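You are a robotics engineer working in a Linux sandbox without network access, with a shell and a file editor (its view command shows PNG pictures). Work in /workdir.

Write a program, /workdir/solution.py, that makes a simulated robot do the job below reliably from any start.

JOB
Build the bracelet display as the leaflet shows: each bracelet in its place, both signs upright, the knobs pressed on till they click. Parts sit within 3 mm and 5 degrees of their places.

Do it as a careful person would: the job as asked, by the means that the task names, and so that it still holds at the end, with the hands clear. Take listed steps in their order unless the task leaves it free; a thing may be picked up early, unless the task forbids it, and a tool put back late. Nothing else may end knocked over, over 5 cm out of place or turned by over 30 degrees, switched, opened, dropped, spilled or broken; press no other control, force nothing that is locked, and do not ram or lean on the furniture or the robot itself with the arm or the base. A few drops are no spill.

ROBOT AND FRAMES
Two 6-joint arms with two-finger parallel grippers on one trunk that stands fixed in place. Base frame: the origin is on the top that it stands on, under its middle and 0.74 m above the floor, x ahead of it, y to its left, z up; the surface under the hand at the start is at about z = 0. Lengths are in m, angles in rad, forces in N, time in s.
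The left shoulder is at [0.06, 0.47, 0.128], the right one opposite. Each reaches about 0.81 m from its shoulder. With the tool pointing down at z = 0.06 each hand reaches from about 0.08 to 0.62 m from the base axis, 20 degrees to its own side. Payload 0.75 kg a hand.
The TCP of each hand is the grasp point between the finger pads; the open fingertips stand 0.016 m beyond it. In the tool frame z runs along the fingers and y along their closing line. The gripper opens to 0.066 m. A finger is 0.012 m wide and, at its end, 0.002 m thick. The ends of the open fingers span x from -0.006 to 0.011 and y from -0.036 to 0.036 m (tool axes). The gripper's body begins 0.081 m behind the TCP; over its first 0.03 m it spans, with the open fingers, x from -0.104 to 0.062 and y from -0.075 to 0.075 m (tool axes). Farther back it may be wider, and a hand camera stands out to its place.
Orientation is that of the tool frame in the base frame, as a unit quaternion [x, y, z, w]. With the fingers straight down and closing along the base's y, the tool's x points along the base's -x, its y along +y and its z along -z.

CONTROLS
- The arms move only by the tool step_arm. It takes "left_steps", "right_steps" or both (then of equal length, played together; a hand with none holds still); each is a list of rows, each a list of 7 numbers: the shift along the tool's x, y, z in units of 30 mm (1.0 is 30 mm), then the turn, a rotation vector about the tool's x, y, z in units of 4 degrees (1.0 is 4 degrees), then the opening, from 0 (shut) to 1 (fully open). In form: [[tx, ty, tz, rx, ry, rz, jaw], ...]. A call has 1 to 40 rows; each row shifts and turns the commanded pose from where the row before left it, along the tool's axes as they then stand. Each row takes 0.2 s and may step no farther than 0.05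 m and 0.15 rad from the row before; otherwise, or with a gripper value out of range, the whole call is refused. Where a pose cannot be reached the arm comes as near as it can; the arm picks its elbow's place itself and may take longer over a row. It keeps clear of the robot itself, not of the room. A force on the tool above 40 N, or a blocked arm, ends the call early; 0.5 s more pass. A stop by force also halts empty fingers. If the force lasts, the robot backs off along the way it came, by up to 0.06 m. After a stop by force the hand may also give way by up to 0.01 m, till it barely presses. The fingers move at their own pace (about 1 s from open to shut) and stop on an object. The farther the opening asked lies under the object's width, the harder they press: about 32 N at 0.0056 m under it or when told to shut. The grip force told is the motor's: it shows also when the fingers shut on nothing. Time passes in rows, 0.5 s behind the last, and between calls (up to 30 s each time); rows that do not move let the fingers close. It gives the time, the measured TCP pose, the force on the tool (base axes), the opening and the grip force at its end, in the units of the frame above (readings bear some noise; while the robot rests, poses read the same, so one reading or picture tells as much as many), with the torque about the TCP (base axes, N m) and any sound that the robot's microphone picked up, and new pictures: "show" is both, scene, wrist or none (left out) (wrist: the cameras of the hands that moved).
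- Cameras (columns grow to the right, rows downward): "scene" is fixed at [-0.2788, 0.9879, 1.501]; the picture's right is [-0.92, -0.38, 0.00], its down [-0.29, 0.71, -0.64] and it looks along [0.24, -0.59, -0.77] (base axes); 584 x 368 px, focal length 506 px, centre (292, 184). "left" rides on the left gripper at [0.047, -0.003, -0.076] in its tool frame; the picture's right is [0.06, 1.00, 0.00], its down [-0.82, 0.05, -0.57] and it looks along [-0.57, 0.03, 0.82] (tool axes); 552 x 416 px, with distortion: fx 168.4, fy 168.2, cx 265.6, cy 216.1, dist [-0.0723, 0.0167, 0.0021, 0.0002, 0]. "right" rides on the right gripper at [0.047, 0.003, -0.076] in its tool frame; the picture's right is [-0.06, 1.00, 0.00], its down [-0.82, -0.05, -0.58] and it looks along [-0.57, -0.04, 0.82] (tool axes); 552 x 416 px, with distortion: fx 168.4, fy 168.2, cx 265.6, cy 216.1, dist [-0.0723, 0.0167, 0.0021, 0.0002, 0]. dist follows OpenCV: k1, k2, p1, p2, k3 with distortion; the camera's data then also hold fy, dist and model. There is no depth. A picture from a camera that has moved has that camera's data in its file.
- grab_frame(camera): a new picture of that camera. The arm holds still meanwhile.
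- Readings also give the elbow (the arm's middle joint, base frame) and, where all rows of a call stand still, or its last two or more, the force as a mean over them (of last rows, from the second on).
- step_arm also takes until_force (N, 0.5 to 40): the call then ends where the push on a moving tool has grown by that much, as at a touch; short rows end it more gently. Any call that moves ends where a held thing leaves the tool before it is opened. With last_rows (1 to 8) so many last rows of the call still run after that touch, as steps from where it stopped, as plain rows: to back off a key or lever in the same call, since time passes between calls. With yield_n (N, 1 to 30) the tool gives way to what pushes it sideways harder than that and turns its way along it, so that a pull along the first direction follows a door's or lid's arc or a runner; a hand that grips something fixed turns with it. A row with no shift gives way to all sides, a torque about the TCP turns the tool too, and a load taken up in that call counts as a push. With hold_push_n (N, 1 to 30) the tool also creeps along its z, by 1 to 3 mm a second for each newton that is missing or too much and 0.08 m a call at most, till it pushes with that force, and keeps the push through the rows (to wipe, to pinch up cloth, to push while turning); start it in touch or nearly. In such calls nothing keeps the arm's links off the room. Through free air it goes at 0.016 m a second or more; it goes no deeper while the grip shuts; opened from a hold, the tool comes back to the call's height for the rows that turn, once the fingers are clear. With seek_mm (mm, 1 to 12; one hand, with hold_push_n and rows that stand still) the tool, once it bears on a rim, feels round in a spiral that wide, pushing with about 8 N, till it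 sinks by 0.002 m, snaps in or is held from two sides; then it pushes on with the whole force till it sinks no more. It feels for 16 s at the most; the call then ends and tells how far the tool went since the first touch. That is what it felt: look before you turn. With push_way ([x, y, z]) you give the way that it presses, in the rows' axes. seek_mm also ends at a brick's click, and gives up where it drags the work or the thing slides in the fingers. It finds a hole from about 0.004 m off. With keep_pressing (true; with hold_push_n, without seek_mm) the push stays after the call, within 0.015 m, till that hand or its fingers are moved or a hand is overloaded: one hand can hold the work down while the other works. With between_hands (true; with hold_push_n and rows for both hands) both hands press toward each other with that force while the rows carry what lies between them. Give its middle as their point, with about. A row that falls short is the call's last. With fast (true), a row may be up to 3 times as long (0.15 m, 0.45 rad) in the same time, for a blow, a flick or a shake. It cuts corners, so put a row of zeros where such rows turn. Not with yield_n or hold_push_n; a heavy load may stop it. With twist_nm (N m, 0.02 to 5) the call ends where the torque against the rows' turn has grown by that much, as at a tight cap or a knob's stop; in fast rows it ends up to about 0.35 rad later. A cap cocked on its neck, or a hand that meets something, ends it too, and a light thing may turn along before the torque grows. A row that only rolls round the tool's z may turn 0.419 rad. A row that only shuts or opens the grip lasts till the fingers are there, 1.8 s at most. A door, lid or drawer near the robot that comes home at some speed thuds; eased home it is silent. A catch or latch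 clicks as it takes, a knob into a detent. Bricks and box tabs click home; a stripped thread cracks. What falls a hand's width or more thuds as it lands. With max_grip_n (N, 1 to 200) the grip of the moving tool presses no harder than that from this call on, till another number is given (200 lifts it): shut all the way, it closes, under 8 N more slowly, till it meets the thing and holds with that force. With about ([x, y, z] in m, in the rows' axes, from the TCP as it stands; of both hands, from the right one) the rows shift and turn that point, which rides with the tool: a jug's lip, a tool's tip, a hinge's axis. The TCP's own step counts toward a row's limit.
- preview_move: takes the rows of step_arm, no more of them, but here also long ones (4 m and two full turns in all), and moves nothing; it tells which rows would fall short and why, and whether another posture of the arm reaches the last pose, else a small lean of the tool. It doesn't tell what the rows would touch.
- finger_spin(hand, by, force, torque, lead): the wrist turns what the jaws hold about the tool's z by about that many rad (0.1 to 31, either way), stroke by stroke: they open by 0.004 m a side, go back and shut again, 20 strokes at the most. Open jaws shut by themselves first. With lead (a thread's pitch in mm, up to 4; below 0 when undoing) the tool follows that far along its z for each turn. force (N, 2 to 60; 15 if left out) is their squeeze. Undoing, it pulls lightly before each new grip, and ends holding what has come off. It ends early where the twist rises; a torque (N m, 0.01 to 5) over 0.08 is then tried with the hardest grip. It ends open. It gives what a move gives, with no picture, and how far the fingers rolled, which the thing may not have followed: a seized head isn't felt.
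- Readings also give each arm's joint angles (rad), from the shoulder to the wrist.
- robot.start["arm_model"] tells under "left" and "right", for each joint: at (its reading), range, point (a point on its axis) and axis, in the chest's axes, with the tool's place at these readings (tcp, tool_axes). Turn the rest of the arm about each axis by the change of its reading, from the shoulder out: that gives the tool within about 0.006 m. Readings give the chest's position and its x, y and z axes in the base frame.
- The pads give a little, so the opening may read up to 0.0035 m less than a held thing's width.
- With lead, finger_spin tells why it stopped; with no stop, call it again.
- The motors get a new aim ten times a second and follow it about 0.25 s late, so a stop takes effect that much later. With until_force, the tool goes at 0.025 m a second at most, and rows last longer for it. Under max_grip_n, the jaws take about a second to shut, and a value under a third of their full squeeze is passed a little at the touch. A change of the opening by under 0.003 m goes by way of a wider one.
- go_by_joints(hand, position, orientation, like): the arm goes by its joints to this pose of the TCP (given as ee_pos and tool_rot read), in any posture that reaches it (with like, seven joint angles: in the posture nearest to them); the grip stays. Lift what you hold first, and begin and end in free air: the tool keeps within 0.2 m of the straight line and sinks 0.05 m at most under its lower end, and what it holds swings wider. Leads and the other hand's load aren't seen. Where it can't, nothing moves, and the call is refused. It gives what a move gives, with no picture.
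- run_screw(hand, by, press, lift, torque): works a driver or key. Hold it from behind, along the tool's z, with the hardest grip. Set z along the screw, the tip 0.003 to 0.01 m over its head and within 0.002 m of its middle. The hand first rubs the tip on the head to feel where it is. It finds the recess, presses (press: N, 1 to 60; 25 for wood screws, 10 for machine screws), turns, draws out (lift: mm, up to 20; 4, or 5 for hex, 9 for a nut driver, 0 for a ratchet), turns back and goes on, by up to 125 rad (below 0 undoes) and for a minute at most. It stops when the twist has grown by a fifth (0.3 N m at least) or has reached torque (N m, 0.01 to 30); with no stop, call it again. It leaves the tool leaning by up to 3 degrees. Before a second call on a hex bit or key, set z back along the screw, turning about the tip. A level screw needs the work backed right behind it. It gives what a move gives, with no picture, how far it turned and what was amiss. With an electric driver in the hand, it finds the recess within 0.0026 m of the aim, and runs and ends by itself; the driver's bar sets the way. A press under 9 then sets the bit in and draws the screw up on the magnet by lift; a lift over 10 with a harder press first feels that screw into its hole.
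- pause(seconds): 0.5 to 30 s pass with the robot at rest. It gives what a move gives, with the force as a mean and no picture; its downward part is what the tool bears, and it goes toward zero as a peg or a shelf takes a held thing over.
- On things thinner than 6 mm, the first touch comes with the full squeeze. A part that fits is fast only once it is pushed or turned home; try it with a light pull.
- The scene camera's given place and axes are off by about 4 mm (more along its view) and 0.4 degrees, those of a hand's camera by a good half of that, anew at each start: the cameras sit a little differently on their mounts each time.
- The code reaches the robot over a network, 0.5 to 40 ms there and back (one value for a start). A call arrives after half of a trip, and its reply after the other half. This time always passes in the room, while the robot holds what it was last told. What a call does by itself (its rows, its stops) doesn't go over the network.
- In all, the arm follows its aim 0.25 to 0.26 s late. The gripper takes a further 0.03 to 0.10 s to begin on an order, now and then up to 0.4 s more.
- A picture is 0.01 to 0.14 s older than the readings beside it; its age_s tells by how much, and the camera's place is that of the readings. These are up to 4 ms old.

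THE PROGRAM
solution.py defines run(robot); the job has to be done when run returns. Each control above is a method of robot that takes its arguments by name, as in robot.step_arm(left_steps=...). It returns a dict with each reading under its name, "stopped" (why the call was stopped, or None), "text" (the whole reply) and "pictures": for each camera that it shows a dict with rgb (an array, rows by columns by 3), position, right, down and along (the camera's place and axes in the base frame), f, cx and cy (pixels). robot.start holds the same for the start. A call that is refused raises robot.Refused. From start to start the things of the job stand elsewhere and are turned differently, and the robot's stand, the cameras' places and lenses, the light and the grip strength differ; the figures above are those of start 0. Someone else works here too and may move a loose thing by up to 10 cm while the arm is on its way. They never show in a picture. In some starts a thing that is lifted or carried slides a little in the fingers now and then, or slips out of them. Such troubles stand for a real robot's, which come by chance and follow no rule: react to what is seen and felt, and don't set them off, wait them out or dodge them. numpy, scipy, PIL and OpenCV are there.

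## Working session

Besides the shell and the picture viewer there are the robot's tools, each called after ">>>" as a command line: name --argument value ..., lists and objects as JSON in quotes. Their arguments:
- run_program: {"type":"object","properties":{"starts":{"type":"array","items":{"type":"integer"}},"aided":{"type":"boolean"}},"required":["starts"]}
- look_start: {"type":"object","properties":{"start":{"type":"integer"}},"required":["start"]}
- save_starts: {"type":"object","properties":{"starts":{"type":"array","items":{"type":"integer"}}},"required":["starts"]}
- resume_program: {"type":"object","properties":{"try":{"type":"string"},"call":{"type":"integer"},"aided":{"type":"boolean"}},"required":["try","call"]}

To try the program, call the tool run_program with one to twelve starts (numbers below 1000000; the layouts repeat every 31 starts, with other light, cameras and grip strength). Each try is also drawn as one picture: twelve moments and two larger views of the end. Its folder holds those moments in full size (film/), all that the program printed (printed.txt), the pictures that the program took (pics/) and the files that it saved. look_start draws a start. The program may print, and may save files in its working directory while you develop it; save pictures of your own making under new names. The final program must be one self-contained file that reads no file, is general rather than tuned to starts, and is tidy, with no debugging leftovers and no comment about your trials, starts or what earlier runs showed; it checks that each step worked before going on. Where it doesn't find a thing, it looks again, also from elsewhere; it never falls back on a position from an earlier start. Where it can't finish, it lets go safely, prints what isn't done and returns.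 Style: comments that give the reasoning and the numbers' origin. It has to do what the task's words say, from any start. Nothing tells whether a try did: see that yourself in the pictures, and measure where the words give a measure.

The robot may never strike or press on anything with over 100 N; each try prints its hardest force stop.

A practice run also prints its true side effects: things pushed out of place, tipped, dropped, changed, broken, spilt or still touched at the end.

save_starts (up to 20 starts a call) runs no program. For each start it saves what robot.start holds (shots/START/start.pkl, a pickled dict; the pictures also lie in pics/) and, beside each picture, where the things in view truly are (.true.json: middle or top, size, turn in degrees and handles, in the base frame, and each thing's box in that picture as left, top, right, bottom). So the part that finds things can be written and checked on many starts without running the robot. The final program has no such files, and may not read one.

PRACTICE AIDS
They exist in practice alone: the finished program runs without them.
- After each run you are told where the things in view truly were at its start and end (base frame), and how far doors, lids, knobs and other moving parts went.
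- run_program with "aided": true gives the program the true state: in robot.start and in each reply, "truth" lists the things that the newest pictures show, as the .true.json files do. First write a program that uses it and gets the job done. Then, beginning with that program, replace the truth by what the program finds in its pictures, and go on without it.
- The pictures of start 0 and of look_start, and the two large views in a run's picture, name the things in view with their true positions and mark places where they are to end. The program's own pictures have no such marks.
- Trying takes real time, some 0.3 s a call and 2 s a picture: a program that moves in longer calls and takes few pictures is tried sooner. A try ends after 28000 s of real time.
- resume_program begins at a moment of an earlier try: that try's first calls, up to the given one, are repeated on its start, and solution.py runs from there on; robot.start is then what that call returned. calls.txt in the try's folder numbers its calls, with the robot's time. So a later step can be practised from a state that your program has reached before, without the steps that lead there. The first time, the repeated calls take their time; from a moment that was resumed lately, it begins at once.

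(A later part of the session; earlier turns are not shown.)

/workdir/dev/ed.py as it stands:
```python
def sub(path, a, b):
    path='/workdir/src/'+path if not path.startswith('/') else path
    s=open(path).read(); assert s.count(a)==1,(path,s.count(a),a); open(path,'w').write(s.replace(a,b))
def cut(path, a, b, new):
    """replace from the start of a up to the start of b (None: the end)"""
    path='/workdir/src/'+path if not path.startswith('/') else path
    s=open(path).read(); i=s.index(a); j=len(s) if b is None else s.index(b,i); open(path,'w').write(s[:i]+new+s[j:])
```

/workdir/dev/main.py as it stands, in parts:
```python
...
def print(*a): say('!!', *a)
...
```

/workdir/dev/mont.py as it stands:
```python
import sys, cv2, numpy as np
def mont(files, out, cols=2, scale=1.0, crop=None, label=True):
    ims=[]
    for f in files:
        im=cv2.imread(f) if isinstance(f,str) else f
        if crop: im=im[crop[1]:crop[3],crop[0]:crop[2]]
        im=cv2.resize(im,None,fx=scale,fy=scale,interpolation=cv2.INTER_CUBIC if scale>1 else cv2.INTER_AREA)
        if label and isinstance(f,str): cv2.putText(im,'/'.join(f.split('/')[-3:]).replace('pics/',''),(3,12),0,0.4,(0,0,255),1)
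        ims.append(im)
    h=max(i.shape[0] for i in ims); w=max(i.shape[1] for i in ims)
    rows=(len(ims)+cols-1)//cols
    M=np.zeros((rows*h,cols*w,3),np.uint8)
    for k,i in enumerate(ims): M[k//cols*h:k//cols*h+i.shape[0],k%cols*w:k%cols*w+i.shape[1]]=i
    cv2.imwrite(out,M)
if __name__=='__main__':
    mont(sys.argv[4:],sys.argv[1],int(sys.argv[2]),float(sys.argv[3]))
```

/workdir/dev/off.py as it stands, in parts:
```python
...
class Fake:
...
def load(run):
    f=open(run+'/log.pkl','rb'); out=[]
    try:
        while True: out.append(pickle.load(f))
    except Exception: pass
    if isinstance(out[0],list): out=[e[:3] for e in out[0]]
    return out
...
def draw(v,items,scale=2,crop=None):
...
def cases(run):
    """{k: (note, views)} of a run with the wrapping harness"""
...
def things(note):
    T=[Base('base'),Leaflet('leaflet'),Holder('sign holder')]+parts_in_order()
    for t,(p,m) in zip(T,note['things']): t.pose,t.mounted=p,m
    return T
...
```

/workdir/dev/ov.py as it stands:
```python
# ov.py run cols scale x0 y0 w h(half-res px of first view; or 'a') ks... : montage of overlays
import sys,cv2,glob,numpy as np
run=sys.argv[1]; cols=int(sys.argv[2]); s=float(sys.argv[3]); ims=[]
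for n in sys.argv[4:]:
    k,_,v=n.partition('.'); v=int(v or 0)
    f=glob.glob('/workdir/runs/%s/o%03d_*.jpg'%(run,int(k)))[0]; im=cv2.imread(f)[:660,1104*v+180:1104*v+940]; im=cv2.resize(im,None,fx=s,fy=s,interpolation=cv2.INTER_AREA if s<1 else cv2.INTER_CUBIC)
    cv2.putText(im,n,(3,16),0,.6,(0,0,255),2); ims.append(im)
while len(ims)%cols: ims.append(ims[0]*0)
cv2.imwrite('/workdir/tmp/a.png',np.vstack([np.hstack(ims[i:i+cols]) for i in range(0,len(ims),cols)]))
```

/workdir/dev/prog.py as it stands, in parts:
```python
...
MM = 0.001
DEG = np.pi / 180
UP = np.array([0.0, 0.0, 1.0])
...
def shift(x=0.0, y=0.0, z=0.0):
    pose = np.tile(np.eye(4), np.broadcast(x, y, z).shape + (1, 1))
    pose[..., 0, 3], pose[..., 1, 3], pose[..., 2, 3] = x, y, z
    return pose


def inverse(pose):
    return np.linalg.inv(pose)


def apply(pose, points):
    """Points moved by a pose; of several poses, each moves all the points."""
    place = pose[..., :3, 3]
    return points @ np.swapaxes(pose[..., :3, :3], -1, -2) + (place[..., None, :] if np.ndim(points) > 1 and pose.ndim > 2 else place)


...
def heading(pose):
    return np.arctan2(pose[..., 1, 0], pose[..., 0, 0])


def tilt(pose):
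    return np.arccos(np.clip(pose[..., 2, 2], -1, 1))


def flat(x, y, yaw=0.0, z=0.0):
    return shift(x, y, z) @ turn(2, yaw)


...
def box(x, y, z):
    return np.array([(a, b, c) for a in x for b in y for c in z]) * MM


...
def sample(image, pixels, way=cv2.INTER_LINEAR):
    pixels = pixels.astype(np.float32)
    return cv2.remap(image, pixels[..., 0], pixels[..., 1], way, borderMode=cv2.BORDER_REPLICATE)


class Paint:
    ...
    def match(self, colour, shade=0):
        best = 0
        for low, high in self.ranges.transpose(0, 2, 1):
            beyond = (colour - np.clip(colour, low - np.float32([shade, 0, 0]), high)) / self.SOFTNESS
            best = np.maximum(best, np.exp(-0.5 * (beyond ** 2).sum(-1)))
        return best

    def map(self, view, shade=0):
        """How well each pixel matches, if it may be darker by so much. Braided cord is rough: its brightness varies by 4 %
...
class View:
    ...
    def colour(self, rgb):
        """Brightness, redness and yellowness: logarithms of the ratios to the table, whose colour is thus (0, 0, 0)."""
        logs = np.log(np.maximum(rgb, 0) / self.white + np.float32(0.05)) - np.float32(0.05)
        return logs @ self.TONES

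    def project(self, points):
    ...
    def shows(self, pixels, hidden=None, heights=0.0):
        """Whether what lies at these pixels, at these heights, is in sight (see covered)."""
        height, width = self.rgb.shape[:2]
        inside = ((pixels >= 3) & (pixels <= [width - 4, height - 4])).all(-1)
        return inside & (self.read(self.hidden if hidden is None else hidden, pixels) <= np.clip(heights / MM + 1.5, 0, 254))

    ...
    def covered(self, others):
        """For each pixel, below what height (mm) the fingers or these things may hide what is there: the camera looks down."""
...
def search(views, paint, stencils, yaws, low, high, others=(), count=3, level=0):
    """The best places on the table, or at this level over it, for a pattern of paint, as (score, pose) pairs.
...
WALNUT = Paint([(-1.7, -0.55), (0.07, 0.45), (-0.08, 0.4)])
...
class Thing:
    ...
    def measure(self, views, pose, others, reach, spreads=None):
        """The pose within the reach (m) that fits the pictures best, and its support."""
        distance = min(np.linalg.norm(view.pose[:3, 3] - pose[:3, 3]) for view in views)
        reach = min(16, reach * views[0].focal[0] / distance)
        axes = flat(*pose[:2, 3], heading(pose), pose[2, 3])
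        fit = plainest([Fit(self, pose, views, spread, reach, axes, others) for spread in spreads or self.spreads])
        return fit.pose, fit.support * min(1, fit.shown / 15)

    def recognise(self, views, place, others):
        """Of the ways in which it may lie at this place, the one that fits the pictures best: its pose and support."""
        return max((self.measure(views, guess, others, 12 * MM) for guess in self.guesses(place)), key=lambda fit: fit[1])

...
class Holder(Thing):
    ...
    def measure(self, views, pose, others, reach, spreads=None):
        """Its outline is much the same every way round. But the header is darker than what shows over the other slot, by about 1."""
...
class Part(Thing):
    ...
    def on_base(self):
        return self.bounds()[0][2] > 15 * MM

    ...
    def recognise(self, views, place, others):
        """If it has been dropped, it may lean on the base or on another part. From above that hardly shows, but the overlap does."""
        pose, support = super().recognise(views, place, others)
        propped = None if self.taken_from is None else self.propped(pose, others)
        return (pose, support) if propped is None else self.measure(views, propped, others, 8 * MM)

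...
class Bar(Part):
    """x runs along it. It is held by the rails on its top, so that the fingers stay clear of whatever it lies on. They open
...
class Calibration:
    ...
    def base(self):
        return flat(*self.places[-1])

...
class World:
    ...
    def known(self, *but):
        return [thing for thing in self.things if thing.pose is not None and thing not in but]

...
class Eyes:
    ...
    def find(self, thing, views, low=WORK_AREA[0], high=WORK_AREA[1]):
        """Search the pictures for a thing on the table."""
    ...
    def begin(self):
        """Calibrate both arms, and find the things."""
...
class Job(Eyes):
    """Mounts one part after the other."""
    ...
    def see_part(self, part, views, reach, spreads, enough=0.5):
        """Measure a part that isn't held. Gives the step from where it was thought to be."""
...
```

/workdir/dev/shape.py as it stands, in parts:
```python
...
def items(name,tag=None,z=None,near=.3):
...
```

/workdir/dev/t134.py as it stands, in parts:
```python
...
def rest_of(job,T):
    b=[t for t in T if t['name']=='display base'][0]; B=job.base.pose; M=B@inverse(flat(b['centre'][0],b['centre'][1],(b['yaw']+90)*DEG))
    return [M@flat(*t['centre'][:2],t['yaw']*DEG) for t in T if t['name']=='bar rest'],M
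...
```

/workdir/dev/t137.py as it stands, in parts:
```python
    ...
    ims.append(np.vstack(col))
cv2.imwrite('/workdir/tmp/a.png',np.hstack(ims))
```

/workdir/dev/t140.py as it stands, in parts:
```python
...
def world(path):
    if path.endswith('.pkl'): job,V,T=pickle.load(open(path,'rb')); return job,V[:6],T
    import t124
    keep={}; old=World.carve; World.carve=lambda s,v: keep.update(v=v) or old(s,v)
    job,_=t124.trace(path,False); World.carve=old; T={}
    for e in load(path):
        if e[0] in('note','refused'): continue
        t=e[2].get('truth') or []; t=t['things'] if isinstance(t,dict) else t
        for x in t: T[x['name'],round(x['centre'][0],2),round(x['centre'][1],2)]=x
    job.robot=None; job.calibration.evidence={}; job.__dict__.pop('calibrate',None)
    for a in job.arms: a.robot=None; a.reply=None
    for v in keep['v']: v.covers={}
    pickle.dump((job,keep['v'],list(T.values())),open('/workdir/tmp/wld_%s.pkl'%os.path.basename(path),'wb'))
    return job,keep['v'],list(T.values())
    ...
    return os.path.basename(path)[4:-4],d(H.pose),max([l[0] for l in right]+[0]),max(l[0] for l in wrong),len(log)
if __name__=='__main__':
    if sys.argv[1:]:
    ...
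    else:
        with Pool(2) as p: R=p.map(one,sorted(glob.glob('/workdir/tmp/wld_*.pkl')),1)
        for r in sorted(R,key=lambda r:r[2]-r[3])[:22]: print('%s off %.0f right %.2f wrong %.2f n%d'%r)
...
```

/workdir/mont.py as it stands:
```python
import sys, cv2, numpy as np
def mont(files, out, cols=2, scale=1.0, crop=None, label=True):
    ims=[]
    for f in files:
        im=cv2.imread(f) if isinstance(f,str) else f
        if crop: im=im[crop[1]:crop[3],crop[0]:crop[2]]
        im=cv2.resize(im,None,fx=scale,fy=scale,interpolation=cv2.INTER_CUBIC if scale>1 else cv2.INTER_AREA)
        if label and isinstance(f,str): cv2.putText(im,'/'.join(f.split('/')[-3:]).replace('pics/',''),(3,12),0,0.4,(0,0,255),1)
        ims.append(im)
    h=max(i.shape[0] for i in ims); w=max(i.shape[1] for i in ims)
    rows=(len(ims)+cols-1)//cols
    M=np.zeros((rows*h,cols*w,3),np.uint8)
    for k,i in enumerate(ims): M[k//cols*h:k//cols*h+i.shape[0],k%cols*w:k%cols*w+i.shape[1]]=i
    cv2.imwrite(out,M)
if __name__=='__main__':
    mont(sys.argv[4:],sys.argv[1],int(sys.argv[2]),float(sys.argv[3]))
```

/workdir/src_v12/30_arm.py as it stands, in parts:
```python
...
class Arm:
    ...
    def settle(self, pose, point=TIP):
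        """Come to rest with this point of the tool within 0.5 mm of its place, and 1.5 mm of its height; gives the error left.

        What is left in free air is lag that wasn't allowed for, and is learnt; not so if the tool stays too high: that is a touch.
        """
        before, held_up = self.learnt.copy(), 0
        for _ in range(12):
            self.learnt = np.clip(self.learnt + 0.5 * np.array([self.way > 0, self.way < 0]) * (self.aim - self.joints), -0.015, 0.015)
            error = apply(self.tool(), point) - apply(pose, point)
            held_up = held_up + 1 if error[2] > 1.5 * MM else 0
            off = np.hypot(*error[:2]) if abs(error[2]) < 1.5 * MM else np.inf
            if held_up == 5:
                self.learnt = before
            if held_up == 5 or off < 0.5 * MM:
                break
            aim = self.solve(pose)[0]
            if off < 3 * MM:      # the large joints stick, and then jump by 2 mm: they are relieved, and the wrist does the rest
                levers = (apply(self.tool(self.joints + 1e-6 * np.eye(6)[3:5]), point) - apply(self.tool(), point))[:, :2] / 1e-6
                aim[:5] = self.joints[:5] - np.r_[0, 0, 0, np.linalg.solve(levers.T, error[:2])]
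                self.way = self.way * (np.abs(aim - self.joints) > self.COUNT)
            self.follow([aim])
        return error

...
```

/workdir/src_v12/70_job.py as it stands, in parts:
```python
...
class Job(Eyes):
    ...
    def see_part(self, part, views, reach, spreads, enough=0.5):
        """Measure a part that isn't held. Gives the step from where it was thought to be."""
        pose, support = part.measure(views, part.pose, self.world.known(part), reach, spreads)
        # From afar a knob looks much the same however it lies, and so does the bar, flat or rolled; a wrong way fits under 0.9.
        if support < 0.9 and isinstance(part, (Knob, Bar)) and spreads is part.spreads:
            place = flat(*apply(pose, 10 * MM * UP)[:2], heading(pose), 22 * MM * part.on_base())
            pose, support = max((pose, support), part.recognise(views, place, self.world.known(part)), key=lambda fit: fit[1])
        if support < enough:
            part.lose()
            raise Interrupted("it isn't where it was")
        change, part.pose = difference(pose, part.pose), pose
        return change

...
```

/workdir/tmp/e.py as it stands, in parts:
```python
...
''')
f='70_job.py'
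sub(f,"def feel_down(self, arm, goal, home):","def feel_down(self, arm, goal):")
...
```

```bash
cd /workdir/dev && cat > t143.py <<'E'
from off import *
import collections
S=collections.defaultdict(list)
for run in sorted(glob.glob('/workdir/runs/042_*')+glob.glob('/workdir/runs/040_*')):
    log=load(run); pend=[]; prev='begin'
    for e in log:
        if e[0]=='note':
            cur=e[2]['what']+' '+e[2]['thing'].split()[-1]
            if pend: S[prev+' > '+cur].append(max(pend))
            pend=[]; prev=cur
        elif e[0]=='step_arm':
            side=[k for k in e[1] if k.endswith('_steps')][0][:-6]; pend.append(e[2][side+'_contact_force'][2])
for k,v in sorted(S.items(),key=lambda kv:-max(kv[1])): 
    if len(v)>3: print('%-36s n%3d'%(k,len(v)),np.percentile(v,[50,90,100]).round(0))
E
python3 t143.py
```

```text
last bracelet > look bracelet        n  8 [ 5. 19. 24.]
base base > look sign                n 18 [11. 15. 22.]
base base > base base                n 94 [ 9. 17. 20.]
last bar > held bar                  n 18 [ 7. 14. 17.]
last bracelet > held bracelet        n130 [ 5.  7. 17.]
held bracelet > look bracelet        n 22 [ 6. 11. 16.]
base base > look knob                n 18 [ 9. 12. 15.]
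last knob > held knob                n 40 [ 6.  9. 13.]
held bracelet > base base            n135 [ 4.  5. 13.]
held roll > look roll                n  5 [5. 8. 9.]
last roll > held roll                n 41 [5. 7. 8.]
last sign > held sign                n 36 [6. 7. 8.]
base base > held bracelet            n135 [5. 6. 8.]
begin > look roll                    n 18 [6. 7. 7.]
look bracelet > look bracelet        n 91 [4. 6. 7.]
held knob > look knob                n  4 [6. 6. 7.]
look sign > base base                n 19 [5. 6. 7.]
held sign > base base                n 47 [5. 6. 7.]
look sign > look sign                n 18 [3. 6. 6.]
look roll > last roll                n 41 [5. 6. 6.]
held bracelet > held bracelet        n287 [-6.  5.  6.]
look bracelet > last bracelet        n138 [5. 6. 6.]
look sign > last sign                n 36 [5. 6. 6.]
look roll > look bracelet            n 18 [3. 6. 6.]
base base > held sign                n 11 [5. 6. 6.]
look bracelet > base base            n 53 [4. 6. 6.]
look bracelet > look bar             n 18 [1. 5. 6.]
look bar > last bar                  n 18 [5. 5. 6.]
look bar > look knob                 n 18 [5. 6. 6.]
held knob > held knob                n 78 [-5.  5.  6.]
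look knob > look knob                n  4 [4. 6. 6.]
held bar > held bar                  n 38 [-6.  5.  6.]
look roll > look roll                n 19 [5. 5. 6.]
held roll > held roll                n 78 [-5.  4.  5.]
look knob > last knob                n 40 [4. 5. 5.]
```

```bash
cd /workdir/dev && python3 - <<'E'
from ed import *
sub('30_arm.py', '''        What is left in free air is lag that wasn't allowed for, and is learnt; not so if the tool stays too high: that is a touch.
        """''', '''        What is left in free air is lag that wasn't allowed for, and is learnt. Not so at a touch: there the tool stays too high,
        or is pushed up by twice the 7 N that the joints' friction can feign.
        """''')
sub('30_arm.py', '''            if held_up == 5:
                self.learnt = before
            if held_up == 5 or off < 0.5 * MM:
''', '''            touch = held_up == 5 or held_up and self.reply[self.side + "_contact_force"][2] > 14
            if touch:
                self.learnt = before
            if touch or off < 0.5 * MM:
''')
E
cd /workdir && python3 build.py && cd dev && cat > t144.py <<'E'
# every thing after begin(): error against the truth, and the runner-up's lead
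from t140 import *
import warnings; warnings.simplefilter('ignore')
def one(path):
    job,V,T=world(path); out=[]
    b=[t for t in T if t['name']=='display base'][0]; M=job.base.pose@inverse(flat(b['centre'][0],b['centre'][1],(b['yaw']+90)*DEG))
    for t in job.world.things[2:]: t.pose=None
    for thing in sorted(job.world.things[2:],key=lambda t:isinstance(t,(Bracelet,Knob))):
        if isinstance(thing,Sign): continue
        log=[]; rec=thing.recognise; thing.recognise=lambda *a: log.append(rec(*a)) or log[-1]
        job.find(thing,V); del thing.recognise
        ts=[apply(M,np.array(x['centre']))[:2] for x in T if x['name']==thing.name]
        if not ts: continue
        d=lambda p: min(np.linalg.norm(c-p[:2,3]) for c in ts)*1e3
        out.append((os.path.basename(path)[4:-4],thing.name,d(thing.pose) if thing.pose is not None else -1,max([s for p,s in log if d(p)<20]+[0]),max([s for p,s in log if d(p)>=20]+[0])))
    return out
if __name__=='__main__':
    with Pool(2) as p: R=sum(p.map(one,sorted(glob.glob('/workdir/tmp/wld_*.pkl')),1),[])
    for n in sorted({r[1] for r in R}):
        X=[r for r in R if r[1]==n]; A=np.array([r[2:] for r in X])
        print('%-16s n%d miss %d  off max %.0f  right min %.2f p5 %.2f  wrong max %.2f |'%(n,len(X),(A[:,0]<0).sum(),A[:,0].max(),A[:,1].min(),np.percentile(A[:,1],5),A[:,2].max()),
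              ' '.join('%s(%.0f %.2f %.2f)'%(r[0],*r[2:]) for r in X if r[2]<0 or r[2]>14 or r[3]-r[4]<.15 or r[3]<.6))
E
time python3 t144.py
```

```text
brass knob       n158 miss 1  off max 5  right min 0.29 p5 0.76  wrong max 0.00 | 042_start163(2 0.58 0.00) 048_start258(5 0.53 0.00) 048_start258(-1 0.29 0.00)
display roll     n158 miss 0  off max 5  right min 0.75 p5 0.89  wrong max 0.35 | 
grey bracelet    n79 miss 0  off max 6  right min 1.00 p5 1.00  wrong max 0.00 | 
pink bracelet    n79 miss 0  off max 5  right min 1.00 p5 1.00  wrong max 0.00 | 
purple bracelet  n79 miss 0  off max 7  right min 1.00 p5 1.00  wrong max 0.00 | 
sign holder      n79 miss 0  off max 3  right min 0.67 p5 0.79  wrong max 0.45 | 
teal bracelet    n79 miss 0  off max 6  right min 1.00 p5 1.00  wrong max 0.00 | 
top bar          n79 miss 0  off max 5  right min 0.61 p5 0.79  wrong max 0.87 | 027_start33(0 0.90 0.85) 030_start33(1 0.92 0.86) 031_start33(0 0.89 0.87) 031_start35(1 0.80 0.69) 033_start33(0 0.90 0.85) 033_start35(2 0.85 0.73) 033_start61(1 0.75 0.63) 039_start3(2 0.76 0.70) 040_start2(1 0.88 0.82) 044_start234(2 0.79 0.67) 044_start242(2 0.91 0.82) 044_start246(1 0.76 0.74) 045_start234(2 0.80 0.66) 045_start242(2 0.89 0.82) 048_start251(1 0.81 0.74) 048_start258(3 0.98 0.83)
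white bracelet   n79 miss 0  off max 6  right min 1.00 p5 1.00  wrong max 0.00 | 
yellow bracelet  n79 miss 0  off max 5  right min 1.00 p5 1.00  wrong max 0.00 | 
real	2m20.233s
user	4m33.019s
sys	0m3.152s
```

```bash
cd /workdir/dev && cat > t145.py <<'E'
from t140 import *
import warnings; warnings.simplefilter('ignore')
ims=[]
for n in ('031_start33','044_start246','040_start2','048_start258','039_start3','048_start251'):
    job,V,T=world('/workdir/tmp/wld_%s.pkl'%n); bar=job.parts[8]; log=[]; rec=bar.recognise
    for t in job.parts[2:11]: t.pose=None
    bar.recognise=lambda v,p,o: log.append((*rec(v,p,o),v,p)) or log[-1][:2]
    job.find(bar,V)
    for p,s,v,pl in log: print(n,'%.2f'%s,(inverse(bar.pose)@p)[:3,3]*1e3,'place',(inverse(bar.pose)@pl)[:3,3]*1e3,'yaw %.0f tilt %.0f'%(heading(inverse(bar.pose)@p)/DEG,tilt(p)/DEG))
    p,s,v,pl=max([l for l in log if np.linalg.norm((l[0]-bar.pose)[:2,3])>.02],key=lambda l:l[1]); ims.append(draw(v[0],[(Bar.faces,p)],3,(170,130)))
cv2.imwrite('/workdir/tmp/a.png',np.vstack([np.hstack(ims[:3]),np.hstack(ims[3:])]))
E
python3 t145.py
```

```text
031_start33 0.89 [ 0. -0. -0.] place [-1.08  0.17 -8.19] yaw 0 tilt 7
031_start33 0.72 [24.96 -0.   -0.  ] place [19.38  1.29 -5.92] yaw -0 tilt 7
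031_start33 0.87 [-24.56  -0.09   0.06] place [-22.97   3.82 -10.87] yaw 0 tilt 7
044_start246 0.76 [0. 0. 0.] place [ 5.56 -1.24 -4.54] yaw 0 tilt 3
044_start246 0.72 [-11.24   0.25   0.27] place [-14.41  -1.94  -3.7 ] yaw 0 tilt 4
044_start246 0.74 [26.47  0.4   0.31] place [25.53 -0.55 -5.37] yaw 0 tilt 3
040_start2 0.88 [0. 0. 0.] place [-0.1   0.2  -8.64] yaw -0 tilt 7
040_start2 0.82 [-24.12  -0.15   0.31] place [-20.57  -0.97 -10.78] yaw 0 tilt 7
040_start2 0.68 [25.16 -0.09 -0.09] place [20.37  1.37 -6.49] yaw 0 tilt 7
048_start258 0.98 [-0.  0.  0.] place [-2.54  0.26 -1.68] yaw 0 tilt 1
048_start258 0.73 [-26.32   2.24  10.47] place [-22.54   0.15  -1.53] yaw 0 tilt 27
048_start258 0.83 [22.53 -0.56 -8.27] place [17.46  0.36 -1.82] yaw -1 tilt 12
039_start3 0.76 [0. 0. 0.] place [  4.4   -1.89 -11.48] yaw 0 tilt 7
039_start3 0.62 [-17.63  -0.25   1.23] place [-16.19  -2.99 -11.64] yaw 0 tilt 5
039_start3 0.70 [23.93 -0.24 -0.83] place [ 24.99  -0.79 -11.32] yaw 0 tilt 9
048_start251 0.81 [ 0.  0. -0.] place [  0.11  -0.25 -11.66] yaw 0 tilt 7
048_start251 0.74 [24.67 -0.08 -0.46] place [ 20.7    0.7  -11.29] yaw -0 tilt 10
048_start251 0.63 [-26.04   0.49  -0.99] place [-20.48  -1.19 -12.04] yaw -1 tilt 8
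```

View /workdir/tmp/a.png

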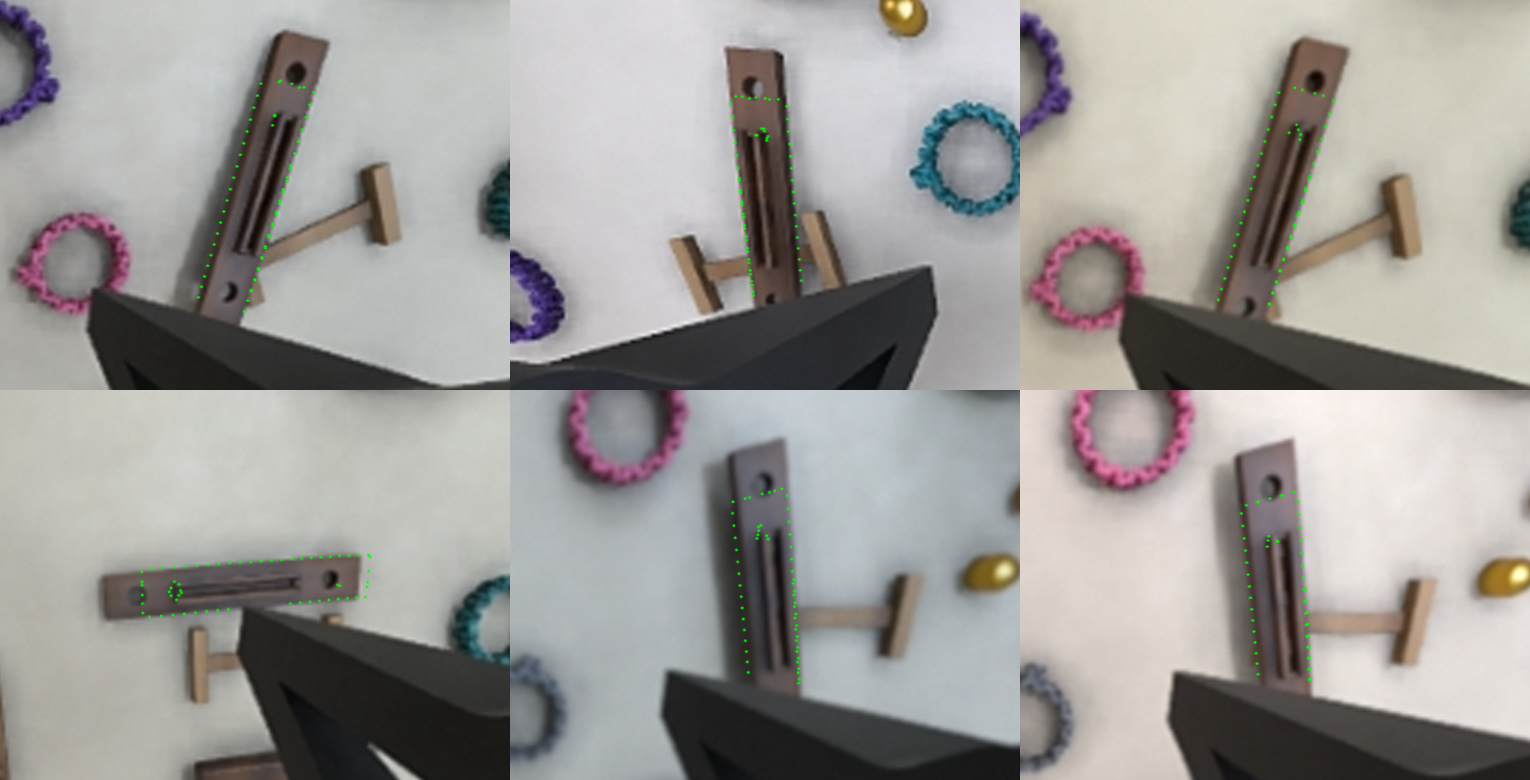

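```bash
cd /workdir && cat runs/0{28,30,31,33,35,39,40,41,42,43,47}_*/{out,printed}.txt 2>/dev/null | grep "isn't where it was\|has been moved" | sed 's/^!! //' | sort | uniq -c | sort -rn | head -20
cd dev && cat > t146.py <<'E'
# the bar's close look, begun from a pose that is shifted along its length
from off import *
from multiprocessing import Pool
def one(run):
    out=[]
    try: C=cases(run)
    except Exception: return out
    for k,(n,V) in C.items():
        if n['thing']=='top bar' and n['what']=='look' and n['pose'][2,3]<.05:
            T=things(n); job=Job(Fake(load(run)[0][2])); job.world.things=T; job.base=T[0]; bar=T[11]; good=n['pose']; res=[]
            for dx in (0,-15,15,-25,25,-40,40,-60,60):
                bar.pose=good@shift(dx*MM,2*MM)
                try: job.see_part(bar,V,12*MM,bar.spreads); res.append('%3.0f'%((inverse(good)@bar.pose)[0,3]*1e3))
                except Interrupted: res.append('  x')
            out.append((run[-13:],res)); break
    return out
if __name__=='__main__':
    with Pool(2) as p: R=sum(p.map(one,sorted(glob.glob('/workdir/runs/04[0248]_*')),1),[])
    for r,res in R: print(r,*res)
E
time python3 t146.py
```

```text
     79 price sign: it isn't where it was
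     17 top bar: it isn't where it was
     16 brass knob: it isn't where it was
     12 white bracelet: it isn't where it was
      7 brass knob: it has been moved
      5 teal bracelet: it isn't where it was
      5 purple bracelet: it isn't where it was
      5 header sign: it isn't where it was
      4 yellow bracelet: it isn't where it was
      3 teal bracelet: it has been moved
      3 grey bracelet: it isn't where it was
      2 pink bracelet: it isn't where it was
      1 yellow bracelet: it has been moved
      1 white bracelet: it has been moved
      1 top bar: it has been moved
      1 purple bracelet: it has been moved
s/040_start10   0  -0  13 -22  25 -42  42 -53  59
s/040_start12   0 -17  -0 -25  25 -44  35 -60  57
/040_start146   0 -26  26 -26  26 -43  42 -53  54
/040_start151  -0 -14  -0 -25  25 -43  25 -61  54
ns/040_start2   0 -14   0 -25  25 -43  38 -60  61
s/040_start27  -0 -14   0 -25  22 -43  37 -61  51
s/040_start28  -0  -0  15  -2  22 -47  45 -49  61
ns/040_start7   0 -16  -0 -25   0 -49  35 -62  41
/042_start163  -0 -15  -0 -25  26 -44  25 -65  55
/042_start166  -0 -14  25 -25  25 -44  26   x  54
/042_start200  -0 -14  26 -25  25 -43  44 -56  58
/042_start201   0 -26  15 -25  26 -38  44 -56  57
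/042_start202   0 -18  25 -25  25 -43  32 -59  55
/042_start203   x -16   x -28   x -36   x   x   x
/042_start204  -0 -14   0 -25  25 -44  25 -63  52
/042_start205  -0 -15  23 -25  24 -43  23 -57  55
/042_start206  -0  -0   0 -25  25 -43  37 -61  57
/042_start207  -0 -25  15 -25  25 -24  43 -50  61
/044_start232   0 -25  15 -26  25 -41  44 -53  57
/044_start236   0 -15  -0 -24  25 -44  26 -59  52
/044_start238  -0 -25  14 -25  25 -28  44 -54  60
/044_start242   0 -17  -0 -25  25 -43  37 -58  53
/044_start244   0 -14   0 -25  25 -43  25 -59  54
/044_start246  -0 -25  15 -25  26 -44  43 -57  63
/044_start248   0 -15   0 -25  25 -43  39 -57  62
/048_start253  -0  -0  24 -24  24 -41  41 -60  61
/048_start258  -0 -24  15 -25  26 -25  44 -53  59
real	0m39.537s
user	1m16.395s
sys	0m1.232s
```

```bash
cd /workdir/dev && cat > t147.py <<'E'
from off import *
from multiprocessing import Pool
def ends(views,pose,others):
    out=[]
    for side in (-1,1):
        P=apply(pose,box(side*np.array([73,76,79]),(-9,-3,3,9),(7,))); M=[];L=[]
        for v in views:
            px=v.project(P); ok=v.shows(px,v.covered(others),P[:,2]); c=v.colour(sample(v.rgb,px[None]))[0][ok]
            M+=list(WALNUT.match(c,1)); L+=list(c[:,0])
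        out.append((np.mean(M) if M else np.nan,np.mean(L) if L else np.nan))
    return np.array(out)
def one(run):
    out=[]
    try: C=cases(run)
    except Exception: return out
    for k,(n,V) in C.items():
        if n['thing']=='top bar' and n['what'] in('look','last'):
            T=things(n); bar=T[11]; others=[t for t in T if t.pose is not None and t is not bar]
            if bar.measure(V,n['pose'],others,4*MM)[1]<.55: continue
            for dx in (0,-15,15,-25,25,-45,45):
                e=ends(V,n['pose']@shift(dx*MM),others)
                out.append((run[-13:],k,(n['what']=='last')+2*(n['pose'][2,3]>.05),dx,np.nanmin([*e[:,0],1]),np.nanmax([*e[:,1],-2]),np.isnan(e[:,0]).sum()))
    return out
if __name__=='__main__':
    with Pool(2) as p: R=sum(p.map(one,sorted(glob.glob('/workdir/runs/04[0248]_*')+glob.glob('/workdir/runs/03[0139]_*')),1),[])
    A=np.array([r[2:] for r in R])
    for kind,name in enumerate(('look','last','seated')):
        for right in (1,0):
            s=(A[:,0]==kind)&((A[:,1]==0)==right)
            print(name,right,s.sum(),'walnut',np.percentile(A[s,2],[0,5,25,50,75,95,100]),'L',np.percentile(A[s,3],[0,5,25,50,75,95,100]),'hidden',(A[s,4]>0).mean().round(2))
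    print([(r[0],r[1],round(r[4],2)) for r in R if r[3]==0 and r[4]<.5])
E
time python3 t147.py
```

```text
look 1 89 walnut [0.16 0.65 0.97 1.   1.   1.   1.  ] L [-2.   -1.14 -0.8  -0.73 -0.56 -0.41 -0.25] hidden 0.1
look 0 534 walnut [0.   0.   0.02 0.12 1.   1.   1.  ] L [-2.   -1.52 -0.95 -0.22 -0.05  0.04  0.17] hidden 0.37
last 1 81 walnut [0.15 0.72 1.   1.   1.   1.   1.  ] L [-2.   -1.08 -0.84 -0.76 -0.59 -0.42 -0.23] hidden 0.14
last 0 486 walnut [0.   0.01 0.03 0.99 1.   1.   1.  ] L [-2.   -1.73 -1.31 -0.81 -0.1   0.    0.14] hidden 0.52
seated 1 46 walnut [0.84 0.86 0.94 0.98 1.   1.   1.  ] L [-0.89 -0.85 -0.69 -0.62 -0.56 -0.54 -0.46] hidden 0.0
seated 0 276 walnut [0.   0.   0.03 0.15 0.93 1.   1.  ] L [-1.68 -1.47 -0.74 -0.21 -0.08  0.04  0.12] hidden 0.24
[('s/039_start27', 86, np.float64(0.16)), ('s/039_start27', 87, np.float64(0.35)), ('s/039_start27', 88, np.float64(0.2)), ('s/039_start27', 89, np.float64(0.15)), ('/042_start166', 79, np.float64(0.27))]
real	0m28.865s
user	0m54.839s
sys	0m1.502s
```

```bash
cd /workdir/dev && cat > t148.py <<'E'
from off import *
from multiprocessing import Pool
def one(run):
    out=[]
    try: C=cases(run)
    except Exception: return out
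    for k,(n,V) in C.items():
        if n['thing']=='top bar' and n['what']=='look' and n['pose'][2,3]<.05:
            T=things(n); bar=T[11]; others=[t for t in T if t.pose is not None and t is not bar]; good,s0=bar.measure(V,n['pose'],others,8*MM)
            if s0<.55: continue
            t=time.time(); c=good[:2,3]
            sc,pl=search(V,bar.paint,bar.stencils,bar.yaws,c-.1,c+.1,others,1)[0]; t=time.time()-t
            p,s=bar.recognise(V,pl,others)
            wrong=[bar.measure(V,good@shift(dx*MM),others,12*MM) for dx in (-45,-25,-15,15,25,45)]
            w=max([x[1] for x in wrong if abs((inverse(good)@x[0])[0,3])>.006]+[0])
            out.append('%s good %.2f wrong %.2f | place %.2f %s -> %.2f %s %.1fs'%(run[-13:],s0,w,sc,(inverse(good)@pl)[:2,3]*1e3,s,(inverse(good)@p)[:3,3]*1e3,t)); break
    return out
if __name__=='__main__':
    with Pool(2) as p: print('\n'.join(sum(p.map(one,sorted(glob.glob('/workdir/runs/04[0248]_*')+glob.glob('/workdir/runs/03[09]_*')),1),[])))
E
time python3 t148.py
```

```text
s/030_start33 good 0.91 wrong 0.77 | place 0.77 [-5.17  3.17] -> 0.93 [-0.   -0.04 -0.03] 0.2s
s/030_start35 good 0.91 wrong 0.69 | place 0.85 [ 1.65 -4.72] -> 0.90 [-0.05  0.01  0.03] 0.2s
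s/039_start10 good 0.91 wrong 0.73 | place 0.62 [-5.   -0.02] -> 0.91 [-0.01 -0.    0.01] 0.2s
s/039_start12 good 0.89 wrong 0.80 | place 0.83 [-0.01  0.04] -> 0.89 [-0.05 -0.04 -0.1 ] 0.2s
s/039_start13 good 0.80 wrong 0.72 | place 0.78 [0. 0.] -> 0.78 [ 0.02 -0.04  0.04] 0.2s
/039_start151 good 0.86 wrong 0.80 | place 0.81 [-0.04  0.09] -> 0.85 [-0.73 -0.09 -0.69] 0.2s
s/039_start27 good 0.73 wrong 0.95 | place 0.90 [42.38 -0.95] -> 0.96 [41.54  0.02  0.15] 0.2s
s/039_start28 good 0.88 wrong 0.78 | place 0.71 [-0.   -0.04] -> 0.89 [ 0.03  0.   -0.03] 0.2s
ns/039_start3 good 0.90 wrong 0.79 | place 0.75 [-0.95 -5.53] -> 0.90 [0.   0.   0.03] 0.2s
s/039_start37 good 0.91 wrong 0.89 | place 0.79 [0.01 0.14] -> 0.91 [-0. -0.  0.] 0.2s
ns/039_start7 good 0.89 wrong 0.80 | place 0.64 [-4.96 -3.94] -> 0.89 [-0.  0. -0.] 0.2s
ns/039_start8 good 0.87 wrong 0.69 | place 0.73 [-0.27 -1.49] -> 0.86 [ 0.01  0.   -0.02] 0.2s
s/040_start10 good 0.93 wrong 0.72 | place 0.65 [ 0.   -0.03] -> 0.93 [ 0.02 -0.   -0.  ] 0.2s
s/040_start12 good 0.93 wrong 0.78 | place 0.82 [-0.    0.03] -> 0.86 [-0.33  0.69  1.35] 0.2s
/040_start146 good 0.91 wrong 0.70 | place 0.65 [-1.24 -8.23] -> 0.92 [0.2  0.02 0.  ] 0.2s
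/040_start151 good 0.89 wrong 0.81 | place 0.84 [-0.03 -0.12] -> 0.89 [-0.01  0.    0.  ] 0.2s
ns/040_start2 good 0.92 wrong 0.82 | place 0.81 [-9.89  2.04] -> 0.77 [-13.97   2.28  -4.14] 0.2s
s/040_start27 good 0.80 wrong 0.73 | place 0.80 [3.55 3.35] -> 0.81 [ 0.   -0.03 -0.03] 0.2s
s/040_start28 good 0.90 wrong 0.85 | place 0.71 [0.  0.1] -> 0.91 [-0.07 -0.04  0.03] 0.2s
ns/040_start7 good 0.84 wrong 0.80 | place 0.53 [-10.68   7.94] -> 0.27 [-10.65   6.42  -6.45] 0.2s
/042_start163 good 0.83 wrong 0.59 | place 0.76 [ 4.6  -2.06] -> 0.83 [ 0.02 -0.01 -0.01] 0.2s
/042_start166 good 0.83 wrong 0.74 | place 0.85 [-5.04  0.18] -> 0.84 [-0.19 -0.38  0.58] 0.2s
/042_start200 good 0.88 wrong 0.76 | place 0.84 [-5.06 -0.14] -> 0.87 [ 0.    0.01 -0.01] 0.2s
/042_start201 good 0.81 wrong 0.76 | place 0.54 [ 4.84 -0.92] -> 0.82 [ 0.04  0.02 -0.04] 0.2s
/042_start202 good 0.88 wrong 0.75 | place 0.78 [-0.01  0.05] -> 0.88 [-0.   -0.    0.03] 0.2s
/042_start203 good 0.80 wrong 0.69 | place 0.75 [ 2.22 -0.83] -> 0.81 [ 0.    0.02 -0.08] 0.2s
/042_start204 good 0.94 wrong 0.82 | place 0.92 [-0.01 -0.  ] -> 0.93 [-0.   -0.02  0.03] 0.2s
/042_start205 good 0.91 wrong 0.80 | place 0.83 [-4.62  1.92] -> 0.91 [-0.  0.  0.] 0.2s
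/042_start206 good 0.96 wrong 0.72 | place 0.88 [-4.99 -0.35] -> 0.96 [ 0.   -0.01 -0.  ] 0.2s
/042_start207 good 0.94 wrong 0.81 | place 0.76 [-0.01  0.01] -> 0.95 [ 0.01 -0.01  0.02] 0.2s
/044_start232 good 0.81 wrong 0.74 | place 0.58 [5.72 3.33] -> 0.50 [-0.3   3.41 -3.55] 0.2s
/044_start236 good 0.92 wrong 0.73 | place 0.88 [0.   0.01] -> 0.95 [0.01 0.02 0.01] 0.2s
/044_start238 good 0.92 wrong 0.79 | place 0.79 [-0.01  0.02] -> 0.93 [ 0.01 -0.02  0.03] 0.2s
/044_start242 good 0.90 wrong 0.76 | place 0.74 [-6.39 -0.84] -> 0.90 [0.02 0.02 0.03] 0.2s
/044_start244 good 0.90 wrong 0.80 | place 0.82 [-0.03  0.03] -> 0.88 [-0.09 -0.02 -0.09] 0.2s
/044_start246 good 0.89 wrong 0.81 | place 0.77 [4.8  0.17] -> 0.90 [ 0.   -0.    0.02] 0.2s
/044_start248 good 0.88 wrong 0.77 | place 0.68 [-5.95  0.13] -> 0.89 [-0.02  0.    0.01] 0.2s
/048_start253 good 0.93 wrong 0.73 | place 0.84 [0.01 0.02] -> 0.94 [-0.02 -0.   -0.03] 0.2s
/048_start258 good 0.93 wrong 0.80 | place 0.61 [-0.   -0.05] -> 0.93 [ 0.02 -0.   -0.01] 0.2s
real	0m33.038s
user	1m3.815s
sys	0m0.871s
```

```bash
cd /workdir/dev && python3 - <<'E'
from ed import *
cut('70_job.py', '''        pose, support = part.measure(views, part.pose, self.world.known(part), reach, spreads)''', '''        if support < enough:''',
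'''        others = self.world.known(part)
        pose, support = part.measure(views, part.pose, others, reach, spreads)
        # From afar a knob looks much the same however it lies; so does the bar, flat, rolled or shifted along its length.
        # A wrong way fits under 0.9.
        if support < 0.9 and isinstance(part, (Knob, Bar)) and spreads is part.spreads:
            spot = apply(pose, 10 * MM * UP)[:2]
            places = [flat(*spot, heading(pose), 22 * MM * part.on_base())]
            if isinstance(part, Bar) and not part.on_base():
                places += [place for _, place in search(views, part.paint, part.stencils, part.yaws, spot - 0.1, spot + 0.1, others, 1)]
            pose, support = max([(pose, support)] + [part.recognise(views, place, others) for place in places], key=lambda fit: fit[1])
''')
E
cd /workdir && python3 build.py && awk 'length>136 {print FILENAME": "FNR}' src/*.py; cd dev && time python3 t146.py
```

```text
s/040_start10   0   0   0   0   0  -0   0   0   0
s/040_start12   0  -0  -0  -0  -0  -0   0  -0  -0
/040_start146   0   0   0  -0  -0   0   0   0   0
/040_start151  -0  -0  -0   0  -0  -0   0  -0  -0
ns/040_start2   0  -7   0  -0  25  -6  38   0  61
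s/040_start27  -0   0   0  -0   0  -0  -0   0   0
s/040_start28  -0  -0  -0  -0  -0  -0  -0  -0  -0
ns/040_start7   0 -16  -0 -25   0 -49  35 -62  41
/042_start163  -0  -0  -0  -0  -0   0   0  -0  -0
/042_start166  -0  -0   0  -0  -0   0  -0  -0  54
/042_start200  -0  -0  -0  -0  -0  -0  -0  -0  -0
/042_start201  -0   0   0   0  -0 -38  -0   0  -0
/042_start202   0   0   0   0   0  -0   0   0   0
/042_start203   9   9   9   9   9   9   9   9   9
/042_start204  -0   0   0   0   0   0   0   0   0
/042_start205  -0  -0  -0   0  -0  -0   0   0   0
/042_start206  -0  -0  -0   0  -0  -0  -0  -0  -0
/042_start207  -0  -0  -0  -0   0  -0  -0  -0  -0
/044_start232   0 -25   0 -26   1   0   0 -53   1
/044_start236   0   0   0   0   0   0   0   0   0
/044_start238  -0  -0   0   0   0  -0  -0  -0   0
/044_start242  -0  -0  -0   0  -0   0  37   0  -0
/044_start244   0   0  -0  -0   0   0   0  -0   0
/044_start246   0  -0   0   0   0   0   0   0   0
/044_start248  -0  -9  -0  -2  25  -8  -0  -0  62
/048_start253  -0  -0  -0   0  -0  -0   0  -0  -0
/048_start258  -0  -0  -0   0   0   0   0  -0   0
real	1m23.673s
user	2m40.992s
sys	0m0.972s
```

```bash
cd /workdir && python3 - <<'E'
import json,glob,os
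fs=sorted(glob.glob('runs/047_start258/pics/*_right.json')+glob.glob('runs/047_start258/pics/*_left.json'), key=lambda f:int(os.path.basename(f).split('_')[0]))
for f in fs:
    n=int(os.path.basename(f).split('_')[0])
    if 480<n<730:
        d=json.load(open(f)); print(n, os.path.basename(f).split('_')[1][0], [round(x*1e3) for x in d['position']], end=' | ')
E
```

```text
481 r [399, -89, 224] | 486 r [217, -151, 167] | 488 r [160, -148, 138] | 497 r [161, -147, 122] | 502 r [161, -146, 104] | 504 r [162, -147, 138] | 506 r [437, -57, 239] | 535 r [442, -57, 234] | 569 r [440, -58, 230] | 599 r [447, -59, 228] | 625 r [158, -162, 106] | 644 r [222, -123, 177] | 646 r [162, -128, 148] | 648 r [143, -179, 212] | 650 r [222, -206, 195] | 654 r [209, -219, 175] | 656 r [151, -227, 146] | 660 r [151, -227, 126] | 667 r [151, -227, 111] | 669 r [152, -225, 149] | 672 r [418, -59, 248] | 688 r [410, -126, 276] | 690 r [416, -63, 248] | 695 l [293, 123, 178] | 697 l [258, 172, 152] | 704 l [255, 175, 130] | 712 l [256, 174, 106] | 715 l [255, 175, 148] | 717 l [329, -58, 243] | 
```

```bash
cd /workdir && python3 - <<'E'
import cv2, numpy as np
ims=[]
for n in (502,504,506,535,569,599,625,644,648,669,672,690):
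    im=cv2.imread(f'runs/047_start258/pics/{n}_right.png')[:300,90:460]; cv2.putText(im,str(n),(5,25),0,0.8,(0,0,255),2); ims.append(im)
cv2.imwrite('tmp/m.png', np.vstack([np.hstack(ims[i:i+4]) for i in (0,4,8)]))
E
```

```text
(no output)
```

View /workdir/tmp/m.png

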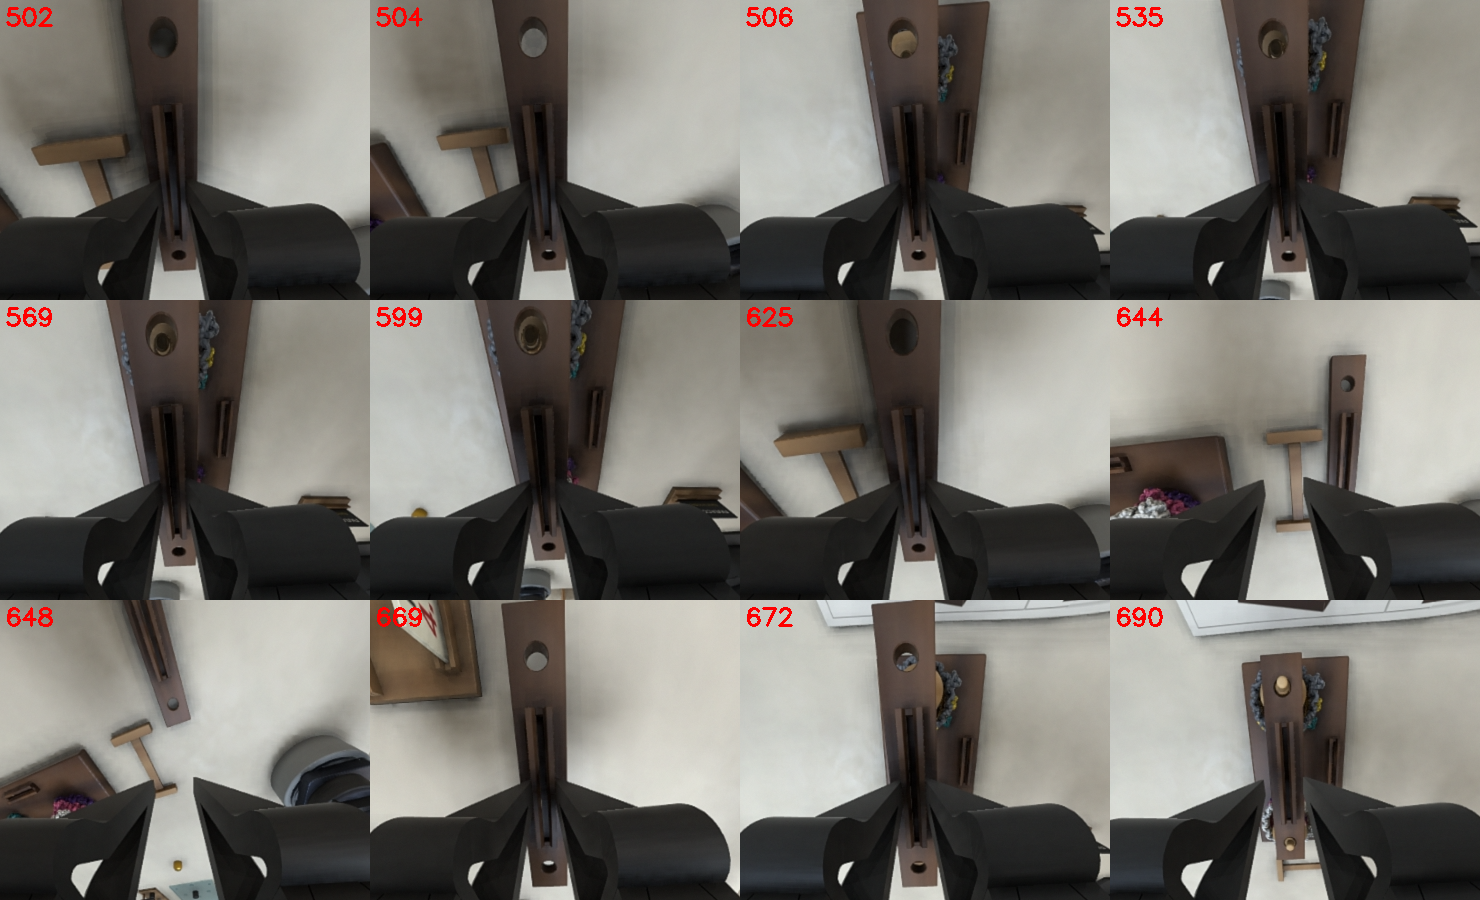

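```bash
cd /workdir && python3 - <<'E'
import glob,re,collections
S=collections.defaultdict(collections.Counter)
for f in sorted(glob.glob('runs/0[34]*/out.txt')):
    part=None; n=0
    for l in open(f):
        m=re.match(r'(\w+) c\d+ [lr] g',l)
        if m: part=m.group(1); n=0
        elif l.startswith(' feel'): n+=1
        elif l.startswith(' release') and n: S[part][n]+=1; n=0
        elif l.startswith('!!') and n and part and ':' in l: S[part]['%d:%s'%(n,l.split(':')[1].strip()[:22])]+=1; n=0
for k,v in S.items(): print(k,dict(v))
E
```

```text
display {1: 196, '3:a pose is out of reach': 1, 2: 1}
top {1: 81, 3: 1}
brass {1: 135, "1:it doesn't go into its": 3}
price {1: 122}
header {1: 150, 2: 2, 4: 2, 3: 1}
```

```bash
cd /workdir && grep -A9 'DROP pink' runs/046_start235/out.txt | cut -c1-140; k=$(grep -A9 'DROP pink' runs/046_start235/out.txt | grep -o 'look#[0-9]*' | head -2 | tr -d 'look#' | tr '\n' ' '); python3 dev/ov.py 046_start235 2 1 $k
```

```text
!! DROP pink bracelet 8 19 [399.7 -80.3 218.9]
!! pink bracelet: injected drop
!! find pink bracelet [417.3 -130.8 15.3] T[1.0 0.1 5.0]y3t41
pink c431 r g0 y15 l-12 $2.4 
 look#65 1.00 [0.2 -0.6 -0.1][-0.2 -0.0 -0.4] T[0.8 0.6 5.2]y3t41
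 last#66 0.00 [0.0 0.0 0.0][0.0 0.0 0.0]
!! pink bracelet: it isn't where it was
!! find pink bracelet [417.3 -129.6 15.8] T[1.0 -1.2 4.5]y5t41
pink c446 r g0 y45 l-12 $2.6 
 look#67 1.00 [0.5 -1.3 -0.3][1.1 0.0 2.0] T[0.6 0.2 4.8]y3t41
```

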